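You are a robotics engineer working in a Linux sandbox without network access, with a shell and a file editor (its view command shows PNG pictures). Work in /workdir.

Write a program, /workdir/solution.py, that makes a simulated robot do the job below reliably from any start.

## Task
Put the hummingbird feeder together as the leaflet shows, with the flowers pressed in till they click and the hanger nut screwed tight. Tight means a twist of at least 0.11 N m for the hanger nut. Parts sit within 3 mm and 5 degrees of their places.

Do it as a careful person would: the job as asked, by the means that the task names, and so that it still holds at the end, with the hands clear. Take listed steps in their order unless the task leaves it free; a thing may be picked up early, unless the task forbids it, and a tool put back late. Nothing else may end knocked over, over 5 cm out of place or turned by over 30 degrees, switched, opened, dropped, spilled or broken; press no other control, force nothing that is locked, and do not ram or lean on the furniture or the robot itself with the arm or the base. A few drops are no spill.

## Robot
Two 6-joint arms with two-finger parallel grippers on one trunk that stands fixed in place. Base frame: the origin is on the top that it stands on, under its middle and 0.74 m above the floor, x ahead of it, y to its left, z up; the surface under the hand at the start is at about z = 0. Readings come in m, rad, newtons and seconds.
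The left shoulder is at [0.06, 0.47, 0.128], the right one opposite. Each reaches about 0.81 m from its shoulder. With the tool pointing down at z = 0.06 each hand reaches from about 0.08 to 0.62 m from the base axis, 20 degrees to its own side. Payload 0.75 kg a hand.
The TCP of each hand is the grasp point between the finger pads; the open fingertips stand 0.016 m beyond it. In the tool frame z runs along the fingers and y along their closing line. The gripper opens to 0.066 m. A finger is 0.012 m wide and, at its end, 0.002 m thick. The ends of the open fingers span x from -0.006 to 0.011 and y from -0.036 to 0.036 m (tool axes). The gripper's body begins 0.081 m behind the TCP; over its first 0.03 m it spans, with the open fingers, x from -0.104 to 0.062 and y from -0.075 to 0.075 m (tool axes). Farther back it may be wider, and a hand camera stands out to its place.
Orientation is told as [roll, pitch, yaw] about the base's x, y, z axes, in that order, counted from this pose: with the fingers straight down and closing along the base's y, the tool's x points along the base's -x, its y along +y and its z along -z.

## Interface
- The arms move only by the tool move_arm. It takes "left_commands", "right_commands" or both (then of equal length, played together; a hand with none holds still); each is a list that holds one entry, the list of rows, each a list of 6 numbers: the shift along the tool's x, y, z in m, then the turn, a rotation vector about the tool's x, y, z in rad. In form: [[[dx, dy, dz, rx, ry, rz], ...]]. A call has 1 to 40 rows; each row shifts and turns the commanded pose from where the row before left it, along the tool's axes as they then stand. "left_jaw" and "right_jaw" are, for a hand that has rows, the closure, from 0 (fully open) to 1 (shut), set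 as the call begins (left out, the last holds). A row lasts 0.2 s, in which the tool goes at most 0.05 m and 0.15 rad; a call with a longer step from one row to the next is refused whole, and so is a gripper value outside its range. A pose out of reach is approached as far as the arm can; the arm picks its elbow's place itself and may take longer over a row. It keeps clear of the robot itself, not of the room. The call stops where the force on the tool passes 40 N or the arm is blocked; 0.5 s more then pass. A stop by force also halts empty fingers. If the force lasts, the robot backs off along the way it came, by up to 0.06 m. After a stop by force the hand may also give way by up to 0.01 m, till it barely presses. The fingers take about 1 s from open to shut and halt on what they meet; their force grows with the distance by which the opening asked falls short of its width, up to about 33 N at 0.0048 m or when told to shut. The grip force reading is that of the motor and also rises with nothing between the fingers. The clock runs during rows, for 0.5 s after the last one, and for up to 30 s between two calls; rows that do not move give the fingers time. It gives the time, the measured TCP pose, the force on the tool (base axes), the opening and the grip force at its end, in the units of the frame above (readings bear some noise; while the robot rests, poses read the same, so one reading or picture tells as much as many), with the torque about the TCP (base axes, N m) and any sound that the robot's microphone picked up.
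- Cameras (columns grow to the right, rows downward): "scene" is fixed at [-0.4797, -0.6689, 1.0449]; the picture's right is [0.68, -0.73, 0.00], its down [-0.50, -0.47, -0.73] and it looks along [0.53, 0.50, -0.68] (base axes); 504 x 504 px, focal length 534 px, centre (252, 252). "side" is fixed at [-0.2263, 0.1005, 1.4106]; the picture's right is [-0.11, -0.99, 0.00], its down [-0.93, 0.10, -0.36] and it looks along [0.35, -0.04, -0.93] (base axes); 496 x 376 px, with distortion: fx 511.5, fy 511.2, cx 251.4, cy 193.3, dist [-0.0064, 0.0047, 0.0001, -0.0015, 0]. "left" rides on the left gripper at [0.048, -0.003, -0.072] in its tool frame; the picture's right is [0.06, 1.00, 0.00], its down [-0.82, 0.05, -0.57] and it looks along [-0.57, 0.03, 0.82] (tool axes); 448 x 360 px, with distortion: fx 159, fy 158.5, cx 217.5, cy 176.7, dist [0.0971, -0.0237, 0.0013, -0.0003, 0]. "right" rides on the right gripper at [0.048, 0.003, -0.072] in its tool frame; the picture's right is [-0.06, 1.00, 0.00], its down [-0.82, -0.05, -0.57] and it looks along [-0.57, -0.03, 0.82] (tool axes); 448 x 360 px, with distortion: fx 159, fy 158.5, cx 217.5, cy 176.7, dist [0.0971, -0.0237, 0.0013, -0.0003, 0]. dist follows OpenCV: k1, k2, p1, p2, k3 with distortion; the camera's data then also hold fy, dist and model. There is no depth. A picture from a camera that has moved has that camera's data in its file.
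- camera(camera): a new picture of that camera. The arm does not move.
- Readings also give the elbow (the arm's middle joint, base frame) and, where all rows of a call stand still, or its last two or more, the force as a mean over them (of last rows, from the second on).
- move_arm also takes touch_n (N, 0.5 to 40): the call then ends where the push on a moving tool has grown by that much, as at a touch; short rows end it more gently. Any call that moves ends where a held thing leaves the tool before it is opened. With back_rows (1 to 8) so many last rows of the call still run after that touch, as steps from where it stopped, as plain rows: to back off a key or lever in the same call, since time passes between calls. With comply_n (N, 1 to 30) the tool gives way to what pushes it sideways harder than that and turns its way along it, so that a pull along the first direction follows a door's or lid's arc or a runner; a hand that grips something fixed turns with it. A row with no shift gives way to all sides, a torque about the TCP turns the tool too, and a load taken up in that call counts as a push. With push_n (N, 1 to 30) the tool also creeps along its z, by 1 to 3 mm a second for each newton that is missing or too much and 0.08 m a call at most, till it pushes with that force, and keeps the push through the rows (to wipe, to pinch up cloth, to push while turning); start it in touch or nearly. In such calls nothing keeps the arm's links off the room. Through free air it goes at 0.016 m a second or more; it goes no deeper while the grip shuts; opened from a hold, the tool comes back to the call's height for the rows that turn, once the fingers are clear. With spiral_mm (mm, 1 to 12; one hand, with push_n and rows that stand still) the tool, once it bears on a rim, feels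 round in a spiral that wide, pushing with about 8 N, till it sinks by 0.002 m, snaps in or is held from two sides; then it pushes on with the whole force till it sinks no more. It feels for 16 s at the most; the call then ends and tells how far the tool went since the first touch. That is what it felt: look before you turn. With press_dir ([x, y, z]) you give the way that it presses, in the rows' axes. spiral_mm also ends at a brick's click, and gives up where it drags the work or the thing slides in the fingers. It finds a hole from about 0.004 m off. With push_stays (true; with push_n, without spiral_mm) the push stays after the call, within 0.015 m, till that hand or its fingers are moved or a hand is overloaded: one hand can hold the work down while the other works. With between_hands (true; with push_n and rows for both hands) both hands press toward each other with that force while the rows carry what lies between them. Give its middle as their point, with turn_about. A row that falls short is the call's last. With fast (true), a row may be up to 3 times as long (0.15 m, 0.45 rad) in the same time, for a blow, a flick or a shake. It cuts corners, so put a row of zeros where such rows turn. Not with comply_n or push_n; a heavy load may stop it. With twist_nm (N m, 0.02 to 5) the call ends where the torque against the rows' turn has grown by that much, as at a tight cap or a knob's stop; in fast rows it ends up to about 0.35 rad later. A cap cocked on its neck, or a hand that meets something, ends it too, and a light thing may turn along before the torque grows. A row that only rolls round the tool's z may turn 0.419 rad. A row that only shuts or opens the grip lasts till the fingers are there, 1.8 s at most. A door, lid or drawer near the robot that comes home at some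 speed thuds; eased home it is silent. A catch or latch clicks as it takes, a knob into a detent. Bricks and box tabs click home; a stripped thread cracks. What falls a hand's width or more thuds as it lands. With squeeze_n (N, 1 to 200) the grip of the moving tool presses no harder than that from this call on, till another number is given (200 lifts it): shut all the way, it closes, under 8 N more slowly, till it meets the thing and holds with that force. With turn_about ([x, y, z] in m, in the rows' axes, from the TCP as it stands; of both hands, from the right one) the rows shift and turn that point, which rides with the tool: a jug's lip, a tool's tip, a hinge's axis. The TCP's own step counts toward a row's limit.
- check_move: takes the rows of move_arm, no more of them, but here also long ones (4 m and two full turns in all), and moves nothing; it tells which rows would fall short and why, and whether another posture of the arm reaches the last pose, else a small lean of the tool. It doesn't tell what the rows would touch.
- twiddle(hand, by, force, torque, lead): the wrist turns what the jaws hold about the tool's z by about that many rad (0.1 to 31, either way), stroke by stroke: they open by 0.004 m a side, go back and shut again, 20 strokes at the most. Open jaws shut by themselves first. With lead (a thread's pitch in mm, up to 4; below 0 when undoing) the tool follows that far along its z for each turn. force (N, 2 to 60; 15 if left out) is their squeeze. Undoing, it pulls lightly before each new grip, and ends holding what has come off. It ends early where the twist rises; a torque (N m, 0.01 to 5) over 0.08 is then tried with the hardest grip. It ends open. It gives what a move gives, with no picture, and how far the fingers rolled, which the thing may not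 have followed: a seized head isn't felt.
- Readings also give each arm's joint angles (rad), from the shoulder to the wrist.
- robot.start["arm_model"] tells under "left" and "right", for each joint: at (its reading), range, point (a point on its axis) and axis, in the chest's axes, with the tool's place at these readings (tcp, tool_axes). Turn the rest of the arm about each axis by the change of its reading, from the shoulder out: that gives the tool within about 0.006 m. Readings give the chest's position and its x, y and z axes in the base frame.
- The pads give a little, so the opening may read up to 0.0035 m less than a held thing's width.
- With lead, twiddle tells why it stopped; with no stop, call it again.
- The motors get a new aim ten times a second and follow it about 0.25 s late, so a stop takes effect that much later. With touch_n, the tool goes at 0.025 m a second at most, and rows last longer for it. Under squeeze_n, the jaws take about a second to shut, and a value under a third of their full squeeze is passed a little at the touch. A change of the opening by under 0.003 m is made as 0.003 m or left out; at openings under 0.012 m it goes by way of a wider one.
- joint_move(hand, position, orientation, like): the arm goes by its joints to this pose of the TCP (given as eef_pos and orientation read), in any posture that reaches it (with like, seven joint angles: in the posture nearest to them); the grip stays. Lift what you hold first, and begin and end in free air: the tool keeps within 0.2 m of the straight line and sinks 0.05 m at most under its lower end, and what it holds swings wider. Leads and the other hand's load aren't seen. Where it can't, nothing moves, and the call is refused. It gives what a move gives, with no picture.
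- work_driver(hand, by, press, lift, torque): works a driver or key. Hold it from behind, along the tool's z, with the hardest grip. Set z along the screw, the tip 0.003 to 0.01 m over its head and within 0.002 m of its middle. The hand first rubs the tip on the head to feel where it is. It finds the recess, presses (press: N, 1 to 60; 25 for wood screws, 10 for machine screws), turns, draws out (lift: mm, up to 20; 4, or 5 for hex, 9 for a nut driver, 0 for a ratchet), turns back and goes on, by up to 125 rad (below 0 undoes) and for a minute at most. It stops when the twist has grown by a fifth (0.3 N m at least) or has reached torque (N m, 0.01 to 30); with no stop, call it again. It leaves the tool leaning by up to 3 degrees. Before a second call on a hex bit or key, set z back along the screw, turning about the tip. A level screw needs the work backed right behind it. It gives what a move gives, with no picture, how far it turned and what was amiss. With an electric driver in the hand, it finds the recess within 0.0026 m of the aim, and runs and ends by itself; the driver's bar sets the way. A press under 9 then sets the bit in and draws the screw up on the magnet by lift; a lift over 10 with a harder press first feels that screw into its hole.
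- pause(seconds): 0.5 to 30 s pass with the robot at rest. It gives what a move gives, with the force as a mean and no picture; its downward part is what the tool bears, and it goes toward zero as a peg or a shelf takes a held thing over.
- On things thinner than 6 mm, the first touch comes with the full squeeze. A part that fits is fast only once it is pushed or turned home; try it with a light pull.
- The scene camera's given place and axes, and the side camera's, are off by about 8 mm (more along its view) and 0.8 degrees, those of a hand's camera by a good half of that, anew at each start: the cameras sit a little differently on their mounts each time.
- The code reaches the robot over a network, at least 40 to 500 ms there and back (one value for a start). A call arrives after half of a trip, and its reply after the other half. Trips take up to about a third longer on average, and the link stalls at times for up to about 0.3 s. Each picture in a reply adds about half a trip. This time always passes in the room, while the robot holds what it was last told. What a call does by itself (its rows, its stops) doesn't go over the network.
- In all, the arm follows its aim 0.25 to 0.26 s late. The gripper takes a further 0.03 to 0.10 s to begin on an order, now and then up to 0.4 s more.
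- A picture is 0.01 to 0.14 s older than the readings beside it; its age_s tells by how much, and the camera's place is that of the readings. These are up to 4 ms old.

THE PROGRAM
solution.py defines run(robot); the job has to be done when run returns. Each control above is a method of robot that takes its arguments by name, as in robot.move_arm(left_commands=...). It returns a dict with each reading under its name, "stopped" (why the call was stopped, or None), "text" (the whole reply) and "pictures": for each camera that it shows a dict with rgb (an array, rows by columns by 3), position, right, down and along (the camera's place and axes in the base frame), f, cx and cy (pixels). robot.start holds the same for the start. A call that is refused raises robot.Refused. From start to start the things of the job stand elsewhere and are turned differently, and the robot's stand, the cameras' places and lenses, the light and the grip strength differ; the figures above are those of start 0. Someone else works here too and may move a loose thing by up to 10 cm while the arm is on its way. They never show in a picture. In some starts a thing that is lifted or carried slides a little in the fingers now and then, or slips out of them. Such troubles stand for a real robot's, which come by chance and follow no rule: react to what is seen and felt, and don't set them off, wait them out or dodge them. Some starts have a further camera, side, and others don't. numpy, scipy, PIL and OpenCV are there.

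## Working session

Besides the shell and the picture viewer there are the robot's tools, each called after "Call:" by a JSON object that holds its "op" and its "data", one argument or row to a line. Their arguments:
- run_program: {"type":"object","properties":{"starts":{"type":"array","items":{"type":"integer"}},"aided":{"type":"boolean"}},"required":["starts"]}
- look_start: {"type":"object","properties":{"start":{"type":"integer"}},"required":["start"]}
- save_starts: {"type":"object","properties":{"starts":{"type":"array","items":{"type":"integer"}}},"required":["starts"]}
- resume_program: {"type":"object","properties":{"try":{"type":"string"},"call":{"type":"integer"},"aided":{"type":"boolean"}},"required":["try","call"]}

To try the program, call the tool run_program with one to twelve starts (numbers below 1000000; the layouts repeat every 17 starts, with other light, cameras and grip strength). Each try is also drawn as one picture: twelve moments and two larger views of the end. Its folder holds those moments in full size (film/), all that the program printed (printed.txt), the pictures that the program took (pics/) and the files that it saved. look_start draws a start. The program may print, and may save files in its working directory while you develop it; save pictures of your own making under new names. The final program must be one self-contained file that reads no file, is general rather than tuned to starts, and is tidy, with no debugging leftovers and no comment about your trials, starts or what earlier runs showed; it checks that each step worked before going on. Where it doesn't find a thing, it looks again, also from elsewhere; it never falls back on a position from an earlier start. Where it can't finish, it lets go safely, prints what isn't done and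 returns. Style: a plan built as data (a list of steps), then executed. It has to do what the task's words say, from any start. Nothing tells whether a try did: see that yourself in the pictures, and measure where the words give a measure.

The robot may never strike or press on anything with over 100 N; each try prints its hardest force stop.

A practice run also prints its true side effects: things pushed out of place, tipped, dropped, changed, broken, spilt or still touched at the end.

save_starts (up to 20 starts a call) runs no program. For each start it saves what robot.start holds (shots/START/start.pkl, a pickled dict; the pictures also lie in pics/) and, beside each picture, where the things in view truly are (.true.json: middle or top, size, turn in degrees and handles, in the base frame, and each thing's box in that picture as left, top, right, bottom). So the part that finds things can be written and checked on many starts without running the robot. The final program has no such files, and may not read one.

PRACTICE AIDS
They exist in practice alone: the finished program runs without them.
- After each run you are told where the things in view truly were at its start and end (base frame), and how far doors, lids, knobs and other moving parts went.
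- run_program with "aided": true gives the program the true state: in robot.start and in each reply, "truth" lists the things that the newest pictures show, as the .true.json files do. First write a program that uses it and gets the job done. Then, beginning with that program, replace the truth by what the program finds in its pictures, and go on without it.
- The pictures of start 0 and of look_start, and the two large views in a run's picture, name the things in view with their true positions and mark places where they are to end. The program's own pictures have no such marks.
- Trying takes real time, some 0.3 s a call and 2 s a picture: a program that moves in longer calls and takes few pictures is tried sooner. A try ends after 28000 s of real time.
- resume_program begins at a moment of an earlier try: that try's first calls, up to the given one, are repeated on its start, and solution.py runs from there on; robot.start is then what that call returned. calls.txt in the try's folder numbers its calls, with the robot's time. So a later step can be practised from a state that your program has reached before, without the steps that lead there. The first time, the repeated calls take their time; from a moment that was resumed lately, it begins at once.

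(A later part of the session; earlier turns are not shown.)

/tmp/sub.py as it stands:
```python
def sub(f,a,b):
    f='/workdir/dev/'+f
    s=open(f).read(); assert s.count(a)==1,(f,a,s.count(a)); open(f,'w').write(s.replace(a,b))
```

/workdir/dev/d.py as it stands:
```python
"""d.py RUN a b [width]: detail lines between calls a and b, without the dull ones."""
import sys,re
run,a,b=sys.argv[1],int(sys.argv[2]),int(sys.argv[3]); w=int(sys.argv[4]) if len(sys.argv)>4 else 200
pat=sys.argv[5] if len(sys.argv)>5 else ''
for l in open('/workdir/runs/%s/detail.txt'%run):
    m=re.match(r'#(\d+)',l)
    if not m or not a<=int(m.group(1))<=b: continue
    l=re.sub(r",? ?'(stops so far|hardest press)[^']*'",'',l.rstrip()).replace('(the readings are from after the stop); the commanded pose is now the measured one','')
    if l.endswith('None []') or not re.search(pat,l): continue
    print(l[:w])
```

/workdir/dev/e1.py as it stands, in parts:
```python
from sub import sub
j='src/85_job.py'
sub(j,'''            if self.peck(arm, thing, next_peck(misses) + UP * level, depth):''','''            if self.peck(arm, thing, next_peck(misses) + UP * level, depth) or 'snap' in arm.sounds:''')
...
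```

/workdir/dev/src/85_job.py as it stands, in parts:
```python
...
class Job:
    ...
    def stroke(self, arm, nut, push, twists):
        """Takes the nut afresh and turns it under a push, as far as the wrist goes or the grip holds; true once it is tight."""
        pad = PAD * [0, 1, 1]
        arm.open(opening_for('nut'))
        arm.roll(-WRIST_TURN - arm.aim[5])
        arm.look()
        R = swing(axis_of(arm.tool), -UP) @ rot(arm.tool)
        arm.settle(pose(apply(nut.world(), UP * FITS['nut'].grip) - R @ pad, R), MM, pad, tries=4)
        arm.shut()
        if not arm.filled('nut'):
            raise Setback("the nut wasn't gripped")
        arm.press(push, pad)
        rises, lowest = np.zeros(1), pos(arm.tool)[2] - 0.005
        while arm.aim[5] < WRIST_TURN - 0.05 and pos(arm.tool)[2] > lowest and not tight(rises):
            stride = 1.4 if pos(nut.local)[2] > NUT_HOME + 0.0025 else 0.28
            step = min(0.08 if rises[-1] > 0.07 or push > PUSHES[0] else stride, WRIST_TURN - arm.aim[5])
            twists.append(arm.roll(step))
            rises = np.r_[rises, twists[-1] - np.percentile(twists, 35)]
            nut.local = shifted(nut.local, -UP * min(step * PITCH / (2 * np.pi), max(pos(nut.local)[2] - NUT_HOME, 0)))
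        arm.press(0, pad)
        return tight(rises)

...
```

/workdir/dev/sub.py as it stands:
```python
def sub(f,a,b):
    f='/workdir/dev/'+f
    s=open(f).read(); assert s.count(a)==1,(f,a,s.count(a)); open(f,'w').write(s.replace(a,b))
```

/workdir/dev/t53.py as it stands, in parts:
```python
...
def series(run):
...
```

```bash
cd /workdir/dev; cat > t56.py <<'EOF'
from t53 import *
for run in sys.argv[1:]:
    S=series(run); out=[]
    for a,b,c in zip(S,S[1:],S[2:]):
        if a['width']>.03>b['width'] and len(out)<10:
            d=(c['p']-np.array(c['nut']['centre']))*1e3
            out.append(np.r_[d,c['F'][2],c['width']*1e3,np.linalg.norm(np.subtract(b['nut']['centre'],a['nut']['centre'])[:2])*1e3])
    o=np.array(out); o[:,:3]-=np.median(o[:,:3],0)
    print(run,' '.join('(%.0f %.0f %+.0f F%.0f m%.0f)'%(*x[:4],x[5]) for x in o))
EOF
python3 t56.py 032_start{49,50,51,52,53,54,55,56,57,58,59,60} 031_start{37,38,39,40,41,42}
```

```text
032_start49 (-0 -0 -3 F6 m1) (0 -0 -1 F9 m1) (1 0 -1 F9 m0) (-0 0 +0 F8 m1) (-0 1 +1 F7 m0) (-0 -1 +0 F9 m0) (1 -0 +1 F5 m0) (0 0 -0 F8 m0) (0 -0 +0 F14 m3) (-0 2 -3 F8 m1)
032_start50 (1 -3 -3 F4 m0) (0 -0 -2 F2 m2) (-0 -0 -1 F4 m1) (1 -2 -0 F4 m1) (-1 1 +0 F9 m1) (-0 0 +1 F4 m0) (0 0 +1 F8 m0) (0 0 +1 F10 m0) (-0 1 +0 F15 m0)
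032_start51 (0 -1 -4 F8 m1) (0 -1 -1 F5 m1) (-0 1 -0 F8 m0) (-1 1 +1 F7 m1) (-1 1 -1 F11 m0) (0 -0 +3 F5 m0) (0 -2 +0 F8 m1) (-0 0 +1 F7 m0) (0 1 +3 F18 m0)
032_start52 (0 0 -1 F10 m0) (0 -0 -1 F9 m0) (0 0 -1 F8 m1) (-0 -0 +1 F9 m0) (-0 -1 +0 F10 m0) (0 -0 -0 F8 m0) (-0 0 +1 F6 m1) (1 0 +1 F10 m0) (-1 4 +0 F12 m1)
032_start53 (-1 0 +1 F4 m1) (-0 1 -0 F8 m0) (-0 0 -0 F8 m0) (0 -1 +0 F5 m1) (0 0 -0 F9 m0) (0 -1 +0 F10 m0) (0 -1 -1 F10 m1) (0 -0 +0 F4 m0) (1 1 +3 F16 m2)
032_start54 (-1 -0 +0 F10 m0) (-0 0 -2 F7 m0) (0 -0 -1 F10 m2) (1 0 -1 F5 m1) (0 0 +2 F6 m0) (1 -0 +2 F7 m0) (0 -0 +2 F10 m0) (-0 0 +1 F9 m0) (-0 0 -1 F16 m1)
032_start55 (-0 0 -1 F11 m1) (-0 -1 -2 F5 m1) (1 -2 +0 F9 m1) (-1 3 +1 F8 m1) (0 -0 -0 F9 m0) (0 -1 -1 F11 m0) (-0 0 -2 F11 m1) (0 0 +0 F8 m1) (-0 -0 +2 F16 m2) (0 0 +1 F10 m1)
032_start56 (0 0 -3 F10 m0) (-0 0 +0 F8 m0) (0 -1 +0 F6 m2) (-0 0 -2 F8 m1) (1 -4 -2 F10 m1) (-0 2 -1 F11 m3) (1 -1 +0 F10 m1) (0 0 +0 F12 m1) (2 1 +1 F14 m4)
032_start57 (0 -0 -0 F5 m0) (2 1 -1 F3 m0) (0 0 +0 F9 m1) (-1 0 +1 F7 m1) (-0 -1 +1 F10 m1) (-0 -0 +1 F5 m0) (0 0 +2 F4 m0) (0 -0 -0 F6 m1) (-2 4 -2 F16 m1)
032_start58 (-1 0 +0 F12 m0) (1 -1 +1 F9 m1) (1 -2 -1 F7 m0) (0 0 +0 F10 m1) (-0 0 -0 F3 m0) (-0 1 +0 F2 m1) (-0 -0 -1 F6 m0) (0 -1 +1 F9 m0) (2 1 -3 F14 m1)
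032_start59 (-0 2 +0 F7 m1) (0 -2 +1 F9 m1) (0 -0 +0 F9 m1) (-0 1 -0 F4 m0) (-0 -0 +0 F6 m0) (0 -0 +0 F6 m0) (0 -0 -0 F11 m0) (0 0 -0 F8 m0) (0 1 -1 F17 m0) (-0 1 -1 F10 m0)
032_start60 (-0 -1 -0 F7 m0) (-0 1 +1 F11 m0) (1 -1 +0 F9 m0) (0 0 -0 F8 m1) (1 -2 +2 F7 m0) (-0 -0 -0 F9 m1) (-1 0 +1 F7 m0) (0 0 +1 F4 m0) (0 1 -2 F10 m0) (-0 -0 -0 F9 m0)
031_start37 (0 -0 -1 F12 m0) (-1 -0 +0 F8 m1) (0 0 -1 F6 m0) (1 -0 +0 F6 m1) (-1 0 -0 F9 m0) (0 0 -2 F12 m0) (1 0 +2 F6 m0) (0 0 +1 F7 m0)
031_start38 (0 0 -1 F4 m1) (0 -1 -0 F3 m0) (-0 0 +0 F9 m0) (-0 0 +0 F6 m0) (0 0 +1 F8 m0) (-0 -2 -1 F9 m0) (0 -2 -2 F2 m1) (-0 -0 +1 F5 m0)
031_start39 (0 -1 -2 F11 m0) (0 0 -2 F4 m1) (0 -0 -1 F7 m0) (0 0 -0 F6 m0) (0 0 +0 F8 m0) (0 0 +1 F8 m0) (0 0 +0 F9 m0) (-0 0 +0 F5 m1)
031_start40 (0 1 -2 F9 m0) (1 0 -3 F3 m1) (-0 -0 -0 F12 m0) (-1 -1 -0 F5 m0) (-0 0 +0 F9 m0) (-0 -1 +2 F5 m0) (0 -0 +1 F4 m0) (0 2 +2 F8 m0)
031_start41 (-1 0 -1 F5 m1) (0 -1 -0 F10 m0) (-0 -1 +1 F10 m0) (0 0 -2 F4 m0) (0 -0 +0 F8 m0) (-1 2 +0 F8 m0) (1 -1 -3 F4 m2) (-0 1 +1 F6 m0)
031_start42 (-0 2 -1 F4 m0) (-1 1 -1 F7 m1) (-0 -0 +0 F4 m1) (0 -1 -0 F3 m1) (0 1 +0 F4 m1) (1 -0 +0 F10 m0) (0 -0 +0 F10 m1) (-0 0 +0 F4 m1)
```

```bash
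cd /workdir/dev; python3 - <<'EOF'
from sub import sub
sub('src/85_job.py',"MM, pad, tries=4)","MM, pad, tries=6)")
EOF
python3 d.py 032_start57 405 560 230; echo; python3 d.py 032_start60 225 345 200
```

```text
#410   PECK shade aim [ 0.   0.  50.8] got [ 0.3  0.2 43.3] True F [-1.8, -1.1, 0.8]
#421 look right w39.8 sh1.00 MISS
#421 LEFT shade@basin p[  0.3  -0.4 119.4] tilt 0.0 az 140 spin -17.8 sup 1.00/0.74 TRUE [252, -30, 140] foot 0.119 tilt 0
#421 STEP put the rain shade on True t 732.4 real 83 cpu 2
#421 STEP move the feeder within reach from above True t 732.4 real 0 cpu 0
#424 look right w65.8 mo0.98 MISS
#424 APPROACH moat@table p[ 405.1 -398.1   -0.1] tilt 0.0 az -104 spin 0.2 sup 0.98/1.00 TRUE [407, -395, 11] foot 0.0 tilt 0 right pitch 12 final True q [0.1  0.02 2.14 0.19 0.84 2.33]
#433 look right w55.4  MISS mo
#433 SETBACK the moat wasn't gripped ['<lambda>', 'stack', 'bring', 'grip']
#436 look right w55.4 mo0.95 MISS
#439 look right w65.3 mo0.96 MISS
#439 APPROACH moat@table p[ 343.7 -377.     0. ] tilt 0.0 az -160 spin 0.4 sup 0.96/1.00 TRUE [346, -374, 11] foot 0.0 tilt 0 right pitch 24 final True q [0.19 0.29 1.83 0.14 1.43 0.41]
#445 look right w42.3 mo0.87 MISS  moat@right p[-1.2  0.  21.2] tilt 0.3 az -175 spin 22.8 sup 0.87/0.82 TRUE [348, -375, 57] foot 0.045 tilt 0
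#448 look right w42.3 ba0.69 sh0.96 mo0.95 MISS  moat@right p[-1.   0.  20.8] tilt 0.2 az 34 spin 22.9 sup 0.95/0.82 TRUE [341, -71, 226] foot 0.215 tilt 0
#451 look right w42.3 sh0.98 mo0.94 MISS  moat@right p[-1.  -0.  20.8] tilt 0.8 az 56 spin 22.9 sup 0.94/0.82 TRUE [250, -30, 213] foot 0.201 tilt 1
#456   PECK moat aim [ 0.   0.  34.8] got [-0.7 -0.3 27.7] True F [2.7, 4.1, 0.7]
#462   PECK moat aim [ 0.   0.  16.8] got [-0.5 -0.2  8.8] True F [0.7, -1.0, -0.2]
#470 look right w55.2 sh1.00 mo0.91 MISS
#470 LEFT moat@basin p[ -0.2  -0.6 161. ] tilt 0.9 az 172 spin 18.8 sup 0.91/0.91 TRUE [251, -30, 171] foot 0.16 tilt 0
#470 STEP put the ant moat on True t 808.2 real 84 cpu 3
#475 look right w49.2 nu0.83 MISS
#475 APPROACH nut@table p[ -20.2 -303.5   13.8] tilt 89.0 az -2 spin 14.2 sup 0.83/1.00 TRUE [1, -305, 14] foot 0.0 tilt 90 right pitch 37 final False q [ 2.49  0.03  2.32 -0.37  1.37 -0.37]
#481 look right w26.9 nu1.00 MISS  nut@right p[-7.7 -0.2  4.4] tilt 90.1 az -3 spin 14.3 sup 1.00/0.59 TRUE [-1, -304, 61] foot 0.046 tilt 90
#481 SETBACK the right arm has no free way ['screw', 'bring', 'carry', 'travel']
#483 look right w26.9 nu1.00 MISS  nut@right p[-7.9 -0.2  4.6] tilt 91.0 az -2 spin 13.8 sup 1.00/0.56 TRUE [-2, -303, 62] foot 0.047 tilt 91
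#487 look right w26.9 ba0.60 nu0.93 MISS  nut@right p[-8.  -0.1  4.8] tilt 91.2 az 108 spin 13.8 sup 0.93/0.46 TRUE [304, -180, 58] foot 0.042 tilt 91
#496 look right w39.8 nu0.72 MISS
#496 PUT nut@table p[ 305.6 -196.7   13.6] tilt 89.6 az 108 spin -18.6 sup 0.72/1.00 TRUE [303, -177, 14] foot -0.003 tilt 89
#500 look right w49.9 nu0.84 MISS
#500 APPROACH nut@table p[ 305.6 -196.6   13.5] tilt 88.4 az 106 spin -22.2 sup 0.84/1.00 TRUE [303, -177, 14] foot -0.003 tilt 89 right pitch -4 final False q [ 0.92  0.23  1.83 -0.1   1.15  2.28]
#507 look right w26.7 nu0.95 MISS  nut@right p[-9.3  0.3 10.5] tilt 88.9 az 107 spin -12.0 sup 0.95/0.46 TRUE [301, -177, 59] foot 0.041 tilt 89
#511 look right w26.7 ba0.77 nu0.95 MISS  nut@right p[-9.2  0.2 10.6] tilt 90.0 az -60 spin -11.7 sup 0.95/0.48 TRUE [441, -136, 56] foot 0.037 tilt 90
#517 look right w39.6 ba0.76 nu0.90 fl0.79 MISS
#517 PUT nut@table p[ 433.4 -122.5   13.9] tilt 90.8 az -63 spin 27.4 sup 0.90/1.00 TRUE [445, -136, 14] foot -0.003 tilt 90
#521 look right w49.7 ba0.67 nu0.79 MISS sh
#521 APPROACH nut@table p[ 433.2 -122.8   14.3] tilt 89.7 az -62 spin 27.3 sup 0.79/1.00 TRUE [445, -136, 14] foot -0.003 tilt 90 right pitch -48 final False q [ 0.35  0.69  1.37  0.86  1.35 -1.96]
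#527 look right w26.5 ba0.58 co0.87 nu0.83 MISS sh nut@right p[-7.8  0.2 18.6] tilt 89.6 az -62 spin 15.7 sup 0.83/0.57 TRUE [443, -136, 54] foot 0.037 tilt 90
#530 look right w26.5 ba0.60 co0.70 nu0.87 fl0.92 fl0.78 MISS sh nut@right p[-8.1 -0.2 19. ] tilt 1.0 az 74 spin 16.3 sup 0.87/0.70 TRUE [303, -178, 65] foot 0.045 tilt 2
#537 look right w39.6 ba0.61 nu0.76 MISS sh
#537 PUT nut@table p[ 300.1 -180.     0. ] tilt 0.2 az -126 spin -11.9 sup 0.76/1.00 TRUE [304, -178, 19] foot 0.0 tilt 0
#542 look right w49.5 ba0.87 nu0.98 MISS sh
#542 APPROACH nut@table p[ 300.3 -180.2    0. ] tilt 0.4 az 143 spin -11.7 sup 0.98/1.00 TRUE [304, -178, 19] foot 0.0 tilt 0 right pitch -0 final True q [ 0.88  0.2   1.88 -0.01  1.07  1.57]
#548 look right w26.9 ba0.81 nu0.80 MISS sh nut@right p[-0.3 -0.2 20. ] tilt 0.5 az 105 spin 12.4 sup 0.80/0.56 TRUE [303, -179, 63] foot 0.044 tilt 0
#552 look right w26.9 sh0.99 mo0.86 nu0.93 MISS co,fl,fl,fl nut@right p[-0.3 -0.1 20.1] tilt 0.4 az -40 spin 12.3 sup 0.93/0.53 TRUE [280, -28, 233] foot 0.214 tilt 1
#555 look right w26.9 sh0.99 mo0.88 nu0.95 MISS co,fl,fl,fl nut@right p[-0.3 -0.  20.3] tilt 0.2 az 36 spin 12.1 sup 0.95/0.34 TRUE [252, -29, 221] foot 0.202 tilt 0

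#227   PECK flower aim [ 0.  0. 12.] got [ 0.2 -0.6  5.1] True F [-2.2, -2.3, 2.0]
#231   t=446.1 move_arm None ['heard: snap']
#233   press 0 True [389.4  95.2  20.8] F [1.3, 0.4, 2.6]
#237 look right w37.6 ba0.81 co0.80 fl0.93 fl0.95 fl0.94 MISS
#237 LEFT flower@cover p[ 15.  -45.8   0.9] tilt 0.3 az -68 spin -35.9 sup 0.93/1.00 TRUE [391, 88, 33] foot 0.02 tilt 0
#237 STEP press in flower 4 of 5 True t 453.4 real 56 cpu 3
#241 look left w26.6 co0.61 sh0.93 fl0.71 fl0.78 fl0.89 fl0.91 MISS
#241 APPROACH basin@table p[373.4 139.6  -0.2] tilt 0.0 az 23 spin 18.9 sup None TRUE [376, 134, 97] foot 0.0 tilt 0 left pitch -6 final Shift(by=array([0., 0., 0.]), spin=1.2566370614359172) q [-0.75
#248 look left w4.9 ba0.78 co0.71 sh0.86 st0.69 fl0.81 fl0.93 fl0.87 MISS  basin@left p[ 23.2  -0.5 196. ] tilt 0.7 az -23 spin 11.6 sup 0.78/0.83 TRUE [377, 133, 116] foot 0.018 tilt 0
#257 look left w16.7 co0.77 sh0.95 st0.75 mo0.62 fl0.68 fl0.87 fl0.93 fl0.85 MISS
#257 PUT basin@table p[375.7 138.9   0. ] tilt 0.0 az 175 spin 19.2 sup None TRUE [377, 134, 97] foot 0.0 tilt 0
#257 MOVED FEEDER [0. 0. 0.] 72 basin@table p[375.7 138.9   0. ] tilt 0.0 az 175 spin 19.2 sup None TRUE [377, 134, 97] foot 0.0 tilt 0
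#261 look right w47.5 fl0.94 MISS
#261 APPROACH flower@table p[ 154.6 -238.     0. ] tilt 0.1 az -108 spin 35.0 sup 0.94/1.00 TRUE [153, -241, 13] foot 0.0 tilt 0 right pitch 24 final True q [0.87 0.03 2.15 0.35 1.29 0.57]
#268 look right w25.5 fl0.86 MISS  flower@right p[-5.6  0.9 31.1] tilt 0.6 az 21 spin 15.8 sup 0.86/0.94 TRUE [151, -242, 56] foot 0.043 tilt 3
#272 look right w25.5 ba0.77 co0.77 mo0.74 fl0.97 fl0.92 fl0.97 fl0.81 fl0.86 MISS  flower@right p[-5.4  0.9 30.8] tilt 1.1 az 50 spin 15.2 sup 0.86/0.76 TRUE [360, 83, 113] foot 0.1 tilt 3
#275 look right w25.5 ba0.85 co0.75 fl0.96 fl0.98 fl0.93 MISS  flower@right p[-5.4  0.9 30.8] tilt 0.6 az 52 spin 15.0 sup 0.93/0.75 TRUE [339, 106, 57] foot 0.043 tilt 3
#280   PECK flower aim [ 0.  0. 12.] got [-0.8 -0.3 10.9] False F [-0.6, -0.3, 6.1]
#285   PECK flower aim [ 1.   0.  10.9] got [ 2.3  0.8 11. ] False F [1.4, 2.7, 8.5]
#292   PECK flower aim [ 0.   0.5 11. ] got [ 1.8  4.5 10.6] False F [1.7, 3.5, 10.2]
#295 look right w25.5 ba0.87 co0.75 fl0.99 fl0.93 fl0.95 MISS  flower@right p[-5.8  1.  30.8] tilt 0.2 az 78 spin 14.8 sup 0.95/0.83 TRUE [338, 109, 46] foot 0.031 tilt 8
#302   PECK flower aim [ 0.   1.  11.8] got [-0.4  2.3 10.4] False F [1.5, 6.6, 9.3]
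#310   PECK flower aim [ 0.   0.  11.8] got [0.7 0.2 9.5] False F [0.9, 2.2, 6.6]
#318   PECK flower aim [-1.5  0.  11.8] got [-2.1  0.3 10. ] False F [2.4, 6.4, 6.2]
#321 look right w25.1 ba0.86 co0.81 fl0.96 fl0.91 fl0.96 MISS  flower@right p[-11.6   1.9  26.4] tilt 17.9 az 43 spin 17.4 sup 0.96/0.79 TRUE [336, 109, 53] foot 0.037 tilt 17
#321 SETBACK the flower doesn't go in ['plant', 'descend', 'enter']
#324 look right w25.1 ba0.82 co0.65 fl0.98 fl0.92 fl0.91 fl0.94 fl0.92 MISS  flower@right p[-11.7   1.8  26.4] tilt 18.5 az 43 spin 17.7 sup 0.92/0.78 TRUE [336, 110, 100] foot 0.083 tilt 17
#327 look right w25.1 ba0.67 mo0.67 fl0.95 MISS  flower@right p[-11.7   1.8  27.3] tilt 0.4 az 120 spin 17.0 sup 0.95/0.99 TRUE [340, -42, 58] foot 0.045 tilt 2
#336 look right w37.2 ba0.65 co0.71 fl0.90 MISS
#336 PUT flower@table p[341.3 -38.9   0. ] tilt 0.2 az -83 spin 25.0 sup 0.90/1.00 TRUE [341, -43, 13] foot 0.0 tilt 0
#339 look right w47.1 ba0.75 fl0.94 MISS
#339 APPROACH flower@table p[341.3 -39.1   0. ] tilt 0.2 az -82 spin 25.0 sup 0.94/1.00 TRUE [341, -43, 13] foot 0.0 tilt 0 right pitch 42 final True q [ 1.29  0.8   1.05 -0.61  1.59 -1.13]
```

```bash
cd /workdir/dev; sed -n 26,154p src/60_space.py; sed -n 60,274p src/80_grasps.py
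```

```text
    return np.array(balls) * MM


def link_balls(points):
    """Balls along the upper arm and the forearm, in the base frame."""
    share = np.linspace(0, 1, 9)[:, None]
    shoulder, elbow, wrist = (points[..., k:k + 1, :] for k in (1, 2, 3))
    return np.concatenate([shoulder + share * (elbow - shoulder), elbow + share * (wrist - elbow)], -2), np.repeat([0.06, 0.04], 9)


def filling(shape):
    """Small balls that fill a part."""
    step = 0.011
    X = np.array(list(product(*[np.arange(-7, 8) * step] * 2, np.arange(0.004, shape.height, step))))
    X = np.r_[X[shape.distance(X) < 0.004], shape.hull[::2]]
    return np.c_[X, np.maximum(-shape.distance(X), 0) - np.maximum(shape.distance(X), 0)]


class Fixture:
    """A box or a wedge that stands on the table and is to be left alone; its front leans back by the given angle."""

    def __init__(self, T, depth, width, height, lean=0.0):
        self.T, self.half, self.lean = T, np.array([depth, width, height]) / 2, lean

    def distance(self, P):
        X = apply(inv(self.T), P)
        out = np.abs(X - self.half * UP) - self.half
        front = X[..., 2] * np.sin(self.lean) - (X[..., 0] + self.half[0]) * np.cos(self.lean)
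        return np.maximum(np.linalg.norm(np.maximum(out, 0), axis=-1) + np.minimum(out.max(-1), 0), front)

    def outline(self):
        X = np.array(list(product(*[np.linspace(-1, 1, 5)] * 2, [0, 1, 2]))) * self.half
        return apply(self.T, np.c_[np.maximum(X[:, 0], X[:, 2] * np.tan(self.lean) - self.half[0]), X[:, 1:]])


class Space:
    """What one arm has to keep clear of."""

    def __init__(self, world, rig, without=(), parked=False):
        self.rig, self.fixtures = rig, list(world.fixtures.values())
        self.bases = [r.shoulder for r in world.rigs.values()]
        self.things = [(t.shape, t.world()) for t in world.known() if not t.rides(rig) and t not in without]
        other = next(r for r in world.rigs.values() if r is not rig)
        points, _, T = other.chain(PARKED * mirror(other.hand) if parked else other.q)
        hand = np.r_[BODY, finger_balls(other.opening)]
        links, radii = link_balls(points)
        self.other = np.c_[np.r_[links, apply(T, hand[:, :3])], np.r_[radii, hand[:, 3]] + 0.012]

    def gap(self, P, table=True):
        """Distance of points from the nearest obstacle, up to FAR; the table and the cover's plate may be left out."""
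        flat = P.reshape(-1, 3)
        gap = np.minimum(flat[:, 2] if table else 1.0, np.minimum(0.76 - flat[:, 0], FAR + 0.06))
        for centre, radius, top in [(np.zeros(3), 0.06, 0.2)] + [(base, 0.105, 0.03) for base in self.bases]:
            gap = np.minimum(gap, np.maximum(np.hypot(*(flat - centre).T[:2]) - radius, flat[:, 2] - top))
        for fixture in self.fixtures:
            gap = np.minimum(gap, fixture.distance(flat))
        for shape, T in self.things:
            near = np.nonzero(((flat - apply(T, shape.middle)) ** 2).sum(1) < (shape.size + GRID_REACH) ** 2)[0]
            X = apply(inv(T), flat[near])
            over_plate = (X[:, 2] > PLATE - 0.002) & (shape is SHAPES['cover'] and T[2, 2] > 0 and not table)
            gap[near] = np.minimum(gap[near], np.where(over_plate, COLLAR.distance(X), shape.distance(X)))
        low, high = self.other[:, :3].min(0) - 0.13, self.other[:, :3].max(0) + 0.13
        near = np.nonzero(((flat > low) & (flat < high)).all(1))[0]
        if len(near):
            gap[near] = np.minimum(gap[near], (cdist(flat[near], self.other[:, :3]) - self.other[:, 3]).min(1))
        return gap.reshape(P.shape[:-1])

    def room(self, T, balls, table=True):
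        """The least gap around some balls that ride on these poses."""
        return np.minimum((self.gap(apply(T, balls[:, :3]), table) - balls[:, 3]).min(-1), FAR)

    def arm_room(self, q):
        """The least gap around the arm and the gripper's body, also to the arm's upper part and to the robot's posts."""
        points, _, T = self.rig.chain(q)
        links, radii = link_balls(points)
        own = np.linalg.norm(apply(T, np.r_[BODY[::3, :3], [[0, 0, 0]]])[..., None, :] - links[..., None, :7, :], axis=-1) - 0.075
        hub = apply(linkage(self.rig.shoulder, q)[2], HUB)
        posts = [np.linalg.norm(hub - np.r_[foot, 0] - UP * np.minimum(hub[..., 2:], top), axis=-1) - apart
                 for foot, top, apart in ((self.rig.shoulder[:2], 0.06, 0.188), ([-0.02, 0], 0.3, 0.122))]
        return np.minimum.reduce([self.room(T, BODY), (self.gap(links[..., 6:, :]) - radii[6:]).min(-1), own.min((-1, -2)), *posts])

    def clearance(self, q, balls):
        """The least gap at these joint angles; balls are the fingers and the load."""
        return np.minimum(self.arm_room(q), self.room(self.rig.chain(q)[2], balls))


def in_range(q, margin=0.0):
    return ((q > JOINT_LOW + margin) & (q < JOINT_HIGH - margin)).all(-1)


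def between(a, b, step):
    return np.linspace(a, b, int(np.abs((b - a) * JOINT_LEVERS).sum() / step) + 2)


def find_route(space, start, goal, balls):
    """Joint angles to pass through from start to goal: a shortest path whose legs are checked only when tried."""
    ends = np.array([start, goal])
    margin = min(0.022, space.clearance(ends, balls).min() - 0.002)
    rng = np.random.default_rng(0)
    for scatter, count in ((0, 0), (0.25, 60), (0.7, 250)):
        tools = space.rig.chain(between(start, goal, 0.25))[2]
        raised = [space.rig.joints_for(shifted(tools, UP * lift - np.r_[(pos(tools[0]) - space.rig.shoulder)[:2], 0] * back))
                  for lift in (0.04, 0.09, 0.16, 0.24) for back in (0, 0.25)]
        nodes = np.concatenate(raised)
        nodes[:, [3, 5]] = np.tile(between(start, goal, 0.25)[:, [3, 5]], (len(raised), 1))
        nodes = np.r_[nodes, nodes[rng.integers(len(nodes), size=count)] + rng.normal(0, scatter, (count, 6))]
        nodes = nodes[in_range(nodes)]
        nodes = np.r_[ends, nodes[space.clearance(nodes, balls) > 0.028]] if len(nodes) else ends
        cost, checked = cdist(nodes * JOINT_LEVERS, nodes * JOINT_LEVERS) + 0.03, set()
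        for _ in range(250):
            length, before = dijkstra(cost, indices=1, return_predecessors=True)
            if np.isinf(length[0]):
                break
            path = [0]
            while path[-1] != 1:
                path.append(before[path[-1]])
            for a, b in zip(path, path[1:]):
                if (a, b) not in checked:
                    leg = between(nodes[a], nodes[b], 0.02)
                    from_ends = cdist(leg * JOINT_LEVERS, ends * JOINT_LEVERS).min(1)
                    if (space.clearance(leg, balls) < np.minimum(margin + 0.12 * from_ends, 0.024)).any():
                        cost[a, b] = cost[b, a] = np.inf
                        break
                    checked.add((a, b))
            else:
                return nodes[path]
    return None


def spun(T):
    return T @ pose(R=turn(2, SPINS))


def backed(T, by=STAND_OFF):
    return T @ pose(-UP * by)


def opening_for(kind, play=0.012):
    return min(FITS[kind].width + play, FULL_OPENING)


def widest_opening(space, kind, T):
    """How far the fingers can open for a part on their way to a pose."""
    path = np.array([backed(T, by) for by in (0, 0.015, 0.03)])
    openings = [opening_for(kind, play) for play in (0.022, 0.017)]
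    return next((wide for wide in openings if space.room(path, finger_balls(wide), table=False).min() > 0.004), opening_for(kind))


def rate(space, tools, heights, opening, usable=True, margin=1.0):
    """How good tool poses are to come down to from these heights and to back out of: up to 3, or -inf if they won't do.
    A camera under the fingers sees the work edge on, which counts against a pose."""
    pitch = np.arctan2(tools[..., 2, 0], -tools[..., 2, 2])
    usable = usable & (np.abs(tools[..., 2, 1]) < 0.35 - 0.2 * margin) & (np.abs(pitch) < (68 - 11 * margin) * DEG)
    merit = np.full(usable.shape, -np.inf)
    T = tools[usable]
    path = np.stack([backed(T), T] + [shifted(T, UP * height) for height in heights], 1)
    q = space.rig.joints_for(path)
    reached = in_range(q, 0.04 * margin - 0.01).all(1) & (np.abs(np.diff(q, axis=1)) < 1.2).all((1, 2))
    usable[usable], q, path = reached, q[reached], path[reached]
    if len(q):
        body, fingers = space.arm_room(q).min(1), space.room(path, finger_balls(opening), table=False).min(1)
        ease = ramp(np.minimum(q - JOINT_LOW, JOINT_HIGH - q).min(1), 0, [0.3, 0.3, 0.4, 0.2, 0.5, 0.2]).prod(-1)
        merit[usable] = np.where((body > 0.006 * margin) & (fingers > 0.004 * margin),
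                                 ramp(body, 0, 0.02) ** 0.5 + ramp(fingers, 0, 0.014) ** 0.5 + ease ** 0.5, -np.inf)
    return merit - 0.6 * ramp(-pitch, 0, 50 * DEG)


@dataclass
class Seat:
    """Poses in which a part may be let go, how far above them it starts to come down, and what counts against each."""
    frames: np.ndarray
    rise: float
    final: bool = True
    costs: np.ndarray = 0.0

    def rate(self, space, kind, tools, usable=True, margin=1.0):
        heights = np.linspace(0, self.rise, 2 + int(self.rise / 0.035))[1:]
        return rate(space, tools, heights, opening_for(kind), usable, margin)

    def merits(self, world, rig, thing):
        """The merits of putting a part here, by the spin and the lean of its grasp; the cover keeps its turn to the basin."""
        low, high = np.array(FITS[thing.kind].leans) * DEG
        merit = self.rate(Space(world, rig, [thing], parked=True), thing.kind, gripping(thing.kind, self.frames),
                          (LEANS > low) & (LEANS < high) | (not self.final))
        period = len(SPINS) // 5 if thing.kind == 'cover' and self.final else 1
        return np.tile(merit.reshape(-1, period, len(LEANS)).max(0), (len(SPINS) // period, 1))


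@dataclass
class Shift:
    """A move of the whole feeder, hung from its rod: a shift over the table and a turn."""
    by: np.ndarray
    spin: float
    rise = 0.02

    def motions(self, centre, shares):
        return pose(centre + shares * self.by, turn(2, shares[:, 0] * self.spin)) @ pose(-centre)

    def merits(self, world, rig, basin):
        motions = self.motions(basin.place(), np.linspace(0, 1, 7)[:, None])
        tools = motions[:, None, None] @ gripping('basin', spun(squared(basin)), basin.covered(world))
        smooth = (np.abs(np.diff(rig.joints_for(tools), axis=0)) < 0.9).all((0, -1))
        space = Space(world, rig, basin.with_riders(world), parked=True)
        room = space.room(motions @ basin.world(), filling(basin.shape), table=False)
        free = room.min() > min(room[0] - 0.002, 0.015)
        return rate(space, tools, [self.rise], opening_for('basin'), smooth & free).min(0)


def pick_merits(world, rig, thing, frame):
    """The tool's poses for taking a part that lies in this frame, by spin and lean, and their merits."""
    tools = gripping(thing.kind, spun(frame), thing.covered(world))
    return tools, rate(Space(world, rig, [thing], parked=True), tools, [LIFT], opening_for(thing.kind))


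def best_pick(world, thing, seat):
    """The merit, the hand and the tool's pose that take a part to a seat in one go, if any; near at hand is better.
    With no seat the part is only to be got out of a tight spot, askew if need be."""
    best, middle = (-np.inf, None, None), thing.place()
    for (hand, rig), skew in product(world.rigs.items(), [0] if seat else SKEWS):
        tools, picks = pick_merits(world, rig, thing, pose(middle, turn(2, skew)) @ pose(-middle) @ squared(thing))
        if np.isfinite(picks).any():
            merit = picks + (seat.merits(world, rig, thing) if seat else -abs(skew)) - rig.effort(rig.joints_for(backed(tools)))
            if merit.max() > best[0]:
                best = merit.max(), hand, tools[np.unravel_index(merit.argmax(), merit.shape)]
    return best


def free_spots(world, thing, count=10):
    """Roomy places on the table, well apart from each other."""
    P = level_grid([0.1, -0.42], [0.52, 0.43], 0.02, 0.012).reshape(-1, 3)
    space = Space(world, world.rigs['left'], [thing], parked=True)
    room = np.minimum.reduce([space.gap(P + thing.shape.radius * side, table=False) for side in COMPASS])
    spots = []
    for k in np.argsort(-np.minimum(room, 0.05) + 0.05 * np.linalg.norm(P - [0.25, 0, 0], axis=1)):
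        if room[k] > 0.018 and all(np.linalg.norm(P[k] - spot) > 0.07 for spot in spots):
            spots.append(P[k])
    return spots[:count]


def best_stopover(world, thing, seat):
    """The first of the fewest seats on the table by way of which a part gets upright and into the right hand, if any."""
    shape, rigs, ways = thing.shape, world.rigs.values(), [np.eye(3)]
    if not any(np.isfinite(pick_merits(world, rig, thing, squared(thing))[1]).any() for rig in rigs):
        return None
    if tilt_of(thing.world()) > 25 * DEG:
        ways += list(turn(2, SPINS[::5]) @ turn(1, FITS[thing.kind].halfway * DEG))
    stops = [(Seat(spun(shape.resting(spot, R)), LIFT, final=False), shape.resting(spot, shape.settled(R)))
             for spot in free_spots(world, thing) for R in ways]
    picks = np.array([[pick_merits(world, rig, thing, frame)[1].max(0) for rig in rigs] for frame in [squared(thing)] + [s[1] for s in stops]])
    puts = np.array([[end.merits(world, rig, thing).max(0) for rig in rigs] for end in [seat] + [s[0] for s in stops]])
    hop = (picks[:, None] + puts).max((2, 3)) - 8
    onward = hop[1:, 0]
    for _ in range(2):
        onward = np.maximum(onward, (hop[1:, 1:] + onward).max(1, initial=-np.inf))
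    total = hop[0, 1:] + onward
    return stops[total.argmax()][0] if np.isfinite(total).any() else None


def seat_of(world, kind):
    """Where a part goes on the feeder."""
    if kind == 'flower':
        cover = world['cover'].world()
        holes = [cover @ pose(np.r_[hole * MM, FITS[kind].seat]) for hole in fivefold(48)]
        taken = [pos(flower.world()) for flower in world.all_of(kind) if flower.holder is world['cover']]
        return Seat(np.concatenate([spun(T) for T in holes if all(np.linalg.norm(pos(T) - p) > 0.02 for p in taken)]), 0.027)
    height = FITS[kind].seat
    return Seat(spun(world['basin'].world() @ pose(UP * height, turn(2, -FIFTH / 4))), ROD_TOP + 0.012 - height)


def seat_under(world, thing):
    """The pose that a held part will have in the seat that it hangs over."""
    frames, T = seat_of(world, thing.kind).frames, thing.world()
    return frames[np.argmin(np.linalg.norm((pos(frames) - pos(T))[:, :2], axis=1) - 0.01 * frames[:, :3, 0] @ T[:3, 0])]


def rims(kind):
    """The heights over its seat at which a part can catch on its way down: the rod's tip and shoulder, and the last rim."""
    fit = FITS[kind]
    rod = [ROD_TOP - fit.mouth - fit.seat - less for less in (0, THREAD)] if kind not in ('flower', 'tube', 'nut') else []
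    return rod + [fit.plug] * (fit.plug > 0)


def seated(thing):
    """Whether a part is down in its seat, by what was felt and seen of it."""
    seat = NUT_HOME if thing.kind == 'nut' else FITS[thing.kind].seat
    return isinstance(thing.holder, Thing) and abs(pos(thing.local)[2] - seat) < 0.0035 and tilt_of(thing.local) < 6 * DEG


def on_rod(world, thing):
    return np.linalg.norm((pos(thing.world()) - pos(world['basin'].world()))[:2]) < 0.012 and thing.kind not in ('basin', 'flower')


def landings(world, thing):
    """The holders and the poses on them in which a part that has slipped may have stayed on the feeder."""
    holder = world['cover' if thing.kind == 'flower' else 'basin']
    if thing is holder or np.linalg.norm((thing.place() - holder.place())[:2]) > 0.1:
        return []
    seats = inv(holder.world()) @ seat_of(world, thing.kind).frames[::len(SPINS)]
    return [(holder, shifted(seat, UP * height)) for seat in seats for height in [0] + rims(thing.kind)[-2:]]


def spare_seat(world, thing):
    """Places on the table for a part that is held: upright, or as it hangs in a hand that points more or less down."""
    shape, spots = thing.shape, free_spots(world, thing, 7)
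    ways = [np.eye(3), *tool_axes(0, np.arange(-48, 49, 12) * DEG) @ rot(thing.local)]
    frames = np.array([shape.resting(spot, turn(2, spin) @ R) for R in ways for spot in spots for spin in SPINS[::2]]).reshape(-1, 4, 4)
    tips = apply(frames @ inv(thing.local), FINGER_ENDS)[..., 2].min(-1)
    costs = [4 * angle_between(R[:, 2], shape.settled(R)[:, 2]) + (R[2, 2] < 0.9) for R in ways]
    return Seat(shifted(frames, UP * np.maximum(0.0015 - tips, 0)[:, None]), LIFT, False, np.repeat(costs, len(frames) // len(ways)))


def view_joints(space, point, far):
    """Free joint angles from which a hand's camera sees a point, at about a distance, over its fingers."""
    rig = space.rig
    R = np.concatenate([tool_axes(SPINS[::2], pitch * DEG) for pitch in (-20, 5, 30)])
    q = rig.joints_for(pose(point - R @ apply(rig.eye(), unit(np.array([0, -0.35, 1])) * far), R))
    q = q[in_range(q, 0.08)]
    return q[space.clearance(q, finger_balls(FULL_OPENING)) > 0.025]


def best_shift(world, thing, enough):
    """A move of the feeder that makes a part and its seat easy to reach, unless their merit is enough as it stands."""
    basin, at, rigs = world['basin'], world['basin'].local, world.rigs.values()

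    def ease(shift):
        basin.local = shift.motions(pos(at), np.ones((1, 1)))[0] @ at
        picks = np.array([pick_merits(world, rig, thing, squared(thing))[1].max() for rig in rigs])
        puts = np.array([seat_of(world, thing.kind).merits(world, rig, thing).max() for rig in rigs])
        basin.local = at
        return (puts - np.clip(2.5 - picks, 0, 0.7) * (thing.kind != 'nut')).max() if np.isfinite(picks).any() else -np.inf

    now = ease(Shift(np.zeros(3), 0))
    if now > enough or thing.floor() > 0.018:
        return None
    shifts = [Shift(np.zeros(3), spin * DEG) for spin in (72, -72, 105, -105, 40, -40) if thing.kind == 'flower']
    shifts += [Shift(far * heading(way), 0) for far in (0.025, 0.045, 0.07, 0.1, 0.14) for way in np.arange(2, 11) * 30 * DEG]
    best = max(now + 0.2, 0), None
    for shift in shifts:
        merit = ease(shift)
        if merit > best[0] and best_pick(world, basin, shift)[0] > 3.3:
            best = merit, shift
            if merit > EASY + 0.1 * (thing.kind == 'nut'):
                break
    return best[1]
```

```bash
cd /workdir/dev && ls && wc -l src/*.py && cat build.py
```

```text
aims.py
at.py
ba.py
batch.py
bfit.pkl
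bfit.py
bfit2.pkl
bfit2.py
build.py
cam0.pkl
common.py
cp.bin
cp.py
cp2.bin
d.py
e.py
e1.py
exp
explib.py
g1.png
g2.png
g3.png
grab.py
grav.py
kfit.py
kin.py
lib.py
meas0.py
mksnaps.py
moves.py
o1.txt
o2.txt
rec.py
replay.py
rp.py
sfm.py
sn.py
snaps
src
src_027
src_030
src_032
st.py
sub.py
t1.py
t10.py
t11.py
t12.py
t13.py
t14.py
t15.py
t16.py
t17.py
t2.py
t20.py
t21.py
t22.py
t23.py
t24.py
t25.py
t26.py
t27.py
t28.py
t29.py
t3.py
t30.py
t31.py
t32.py
t33.py
t34.py
t35.py
t36.py
t37.py
t38.py
t39.py
t4.py
t40.py
t41.py
t42.py
t43.py
t44.py
t45.py
t46.py
t47.py
t48.py
t49.py
t5.py
t50.py
t51.py
t52.py
t53.py
t54.py
t55.py
t56.py
t6.py
t7.py
t8.py
t9.py
viz.py
vv.py
    16 src/00_head.py
   123 src/10_geometry.py
    61 src/20_kinematics.py
     8 src/29_shapes_head.py
   136 src/30_shapes_core.py
    32 src/31_shapes.py
   148 src/40_picture.py
   154 src/45_match.py
   404 src/50_world.py
   154 src/60_space.py
   223 src/70_arm.py
    62 src/75_survey.py
   274 src/80_grasps.py
   474 src/85_job.py
    60 src/90_plan.py
  2329 total
import sys, glob, base64
parts=[open(f).read() for f in sorted(glob.glob('/workdir/dev/src/*.py'))]
text=''.join(p.rstrip('\n')+('\n\n' if i==0 else '\n\n\n') for i,p in enumerate(parts)).rstrip('\n')+'\n'
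if len(sys.argv)>1:
    text+='\n\n'+open('/workdir/dev/rec.py').read()+open('/workdir/dev/viz.py').read()
    if len(sys.argv)>2: text+='\nBLOB = base64.b64decode(%r)\n'%base64.b64encode(open(sys.argv[2],'rb').read())
    else: text+='\nBLOB = None\n'
    text+=open('/workdir/dev/exp/dbg.py').read()+open('/workdir/dev/exp/%s.py'%sys.argv[1]).read()
compile(text,'solution.py','exec')
open('/workdir/solution.py','w').write(text); print(len(text.splitlines()),'lines')
```

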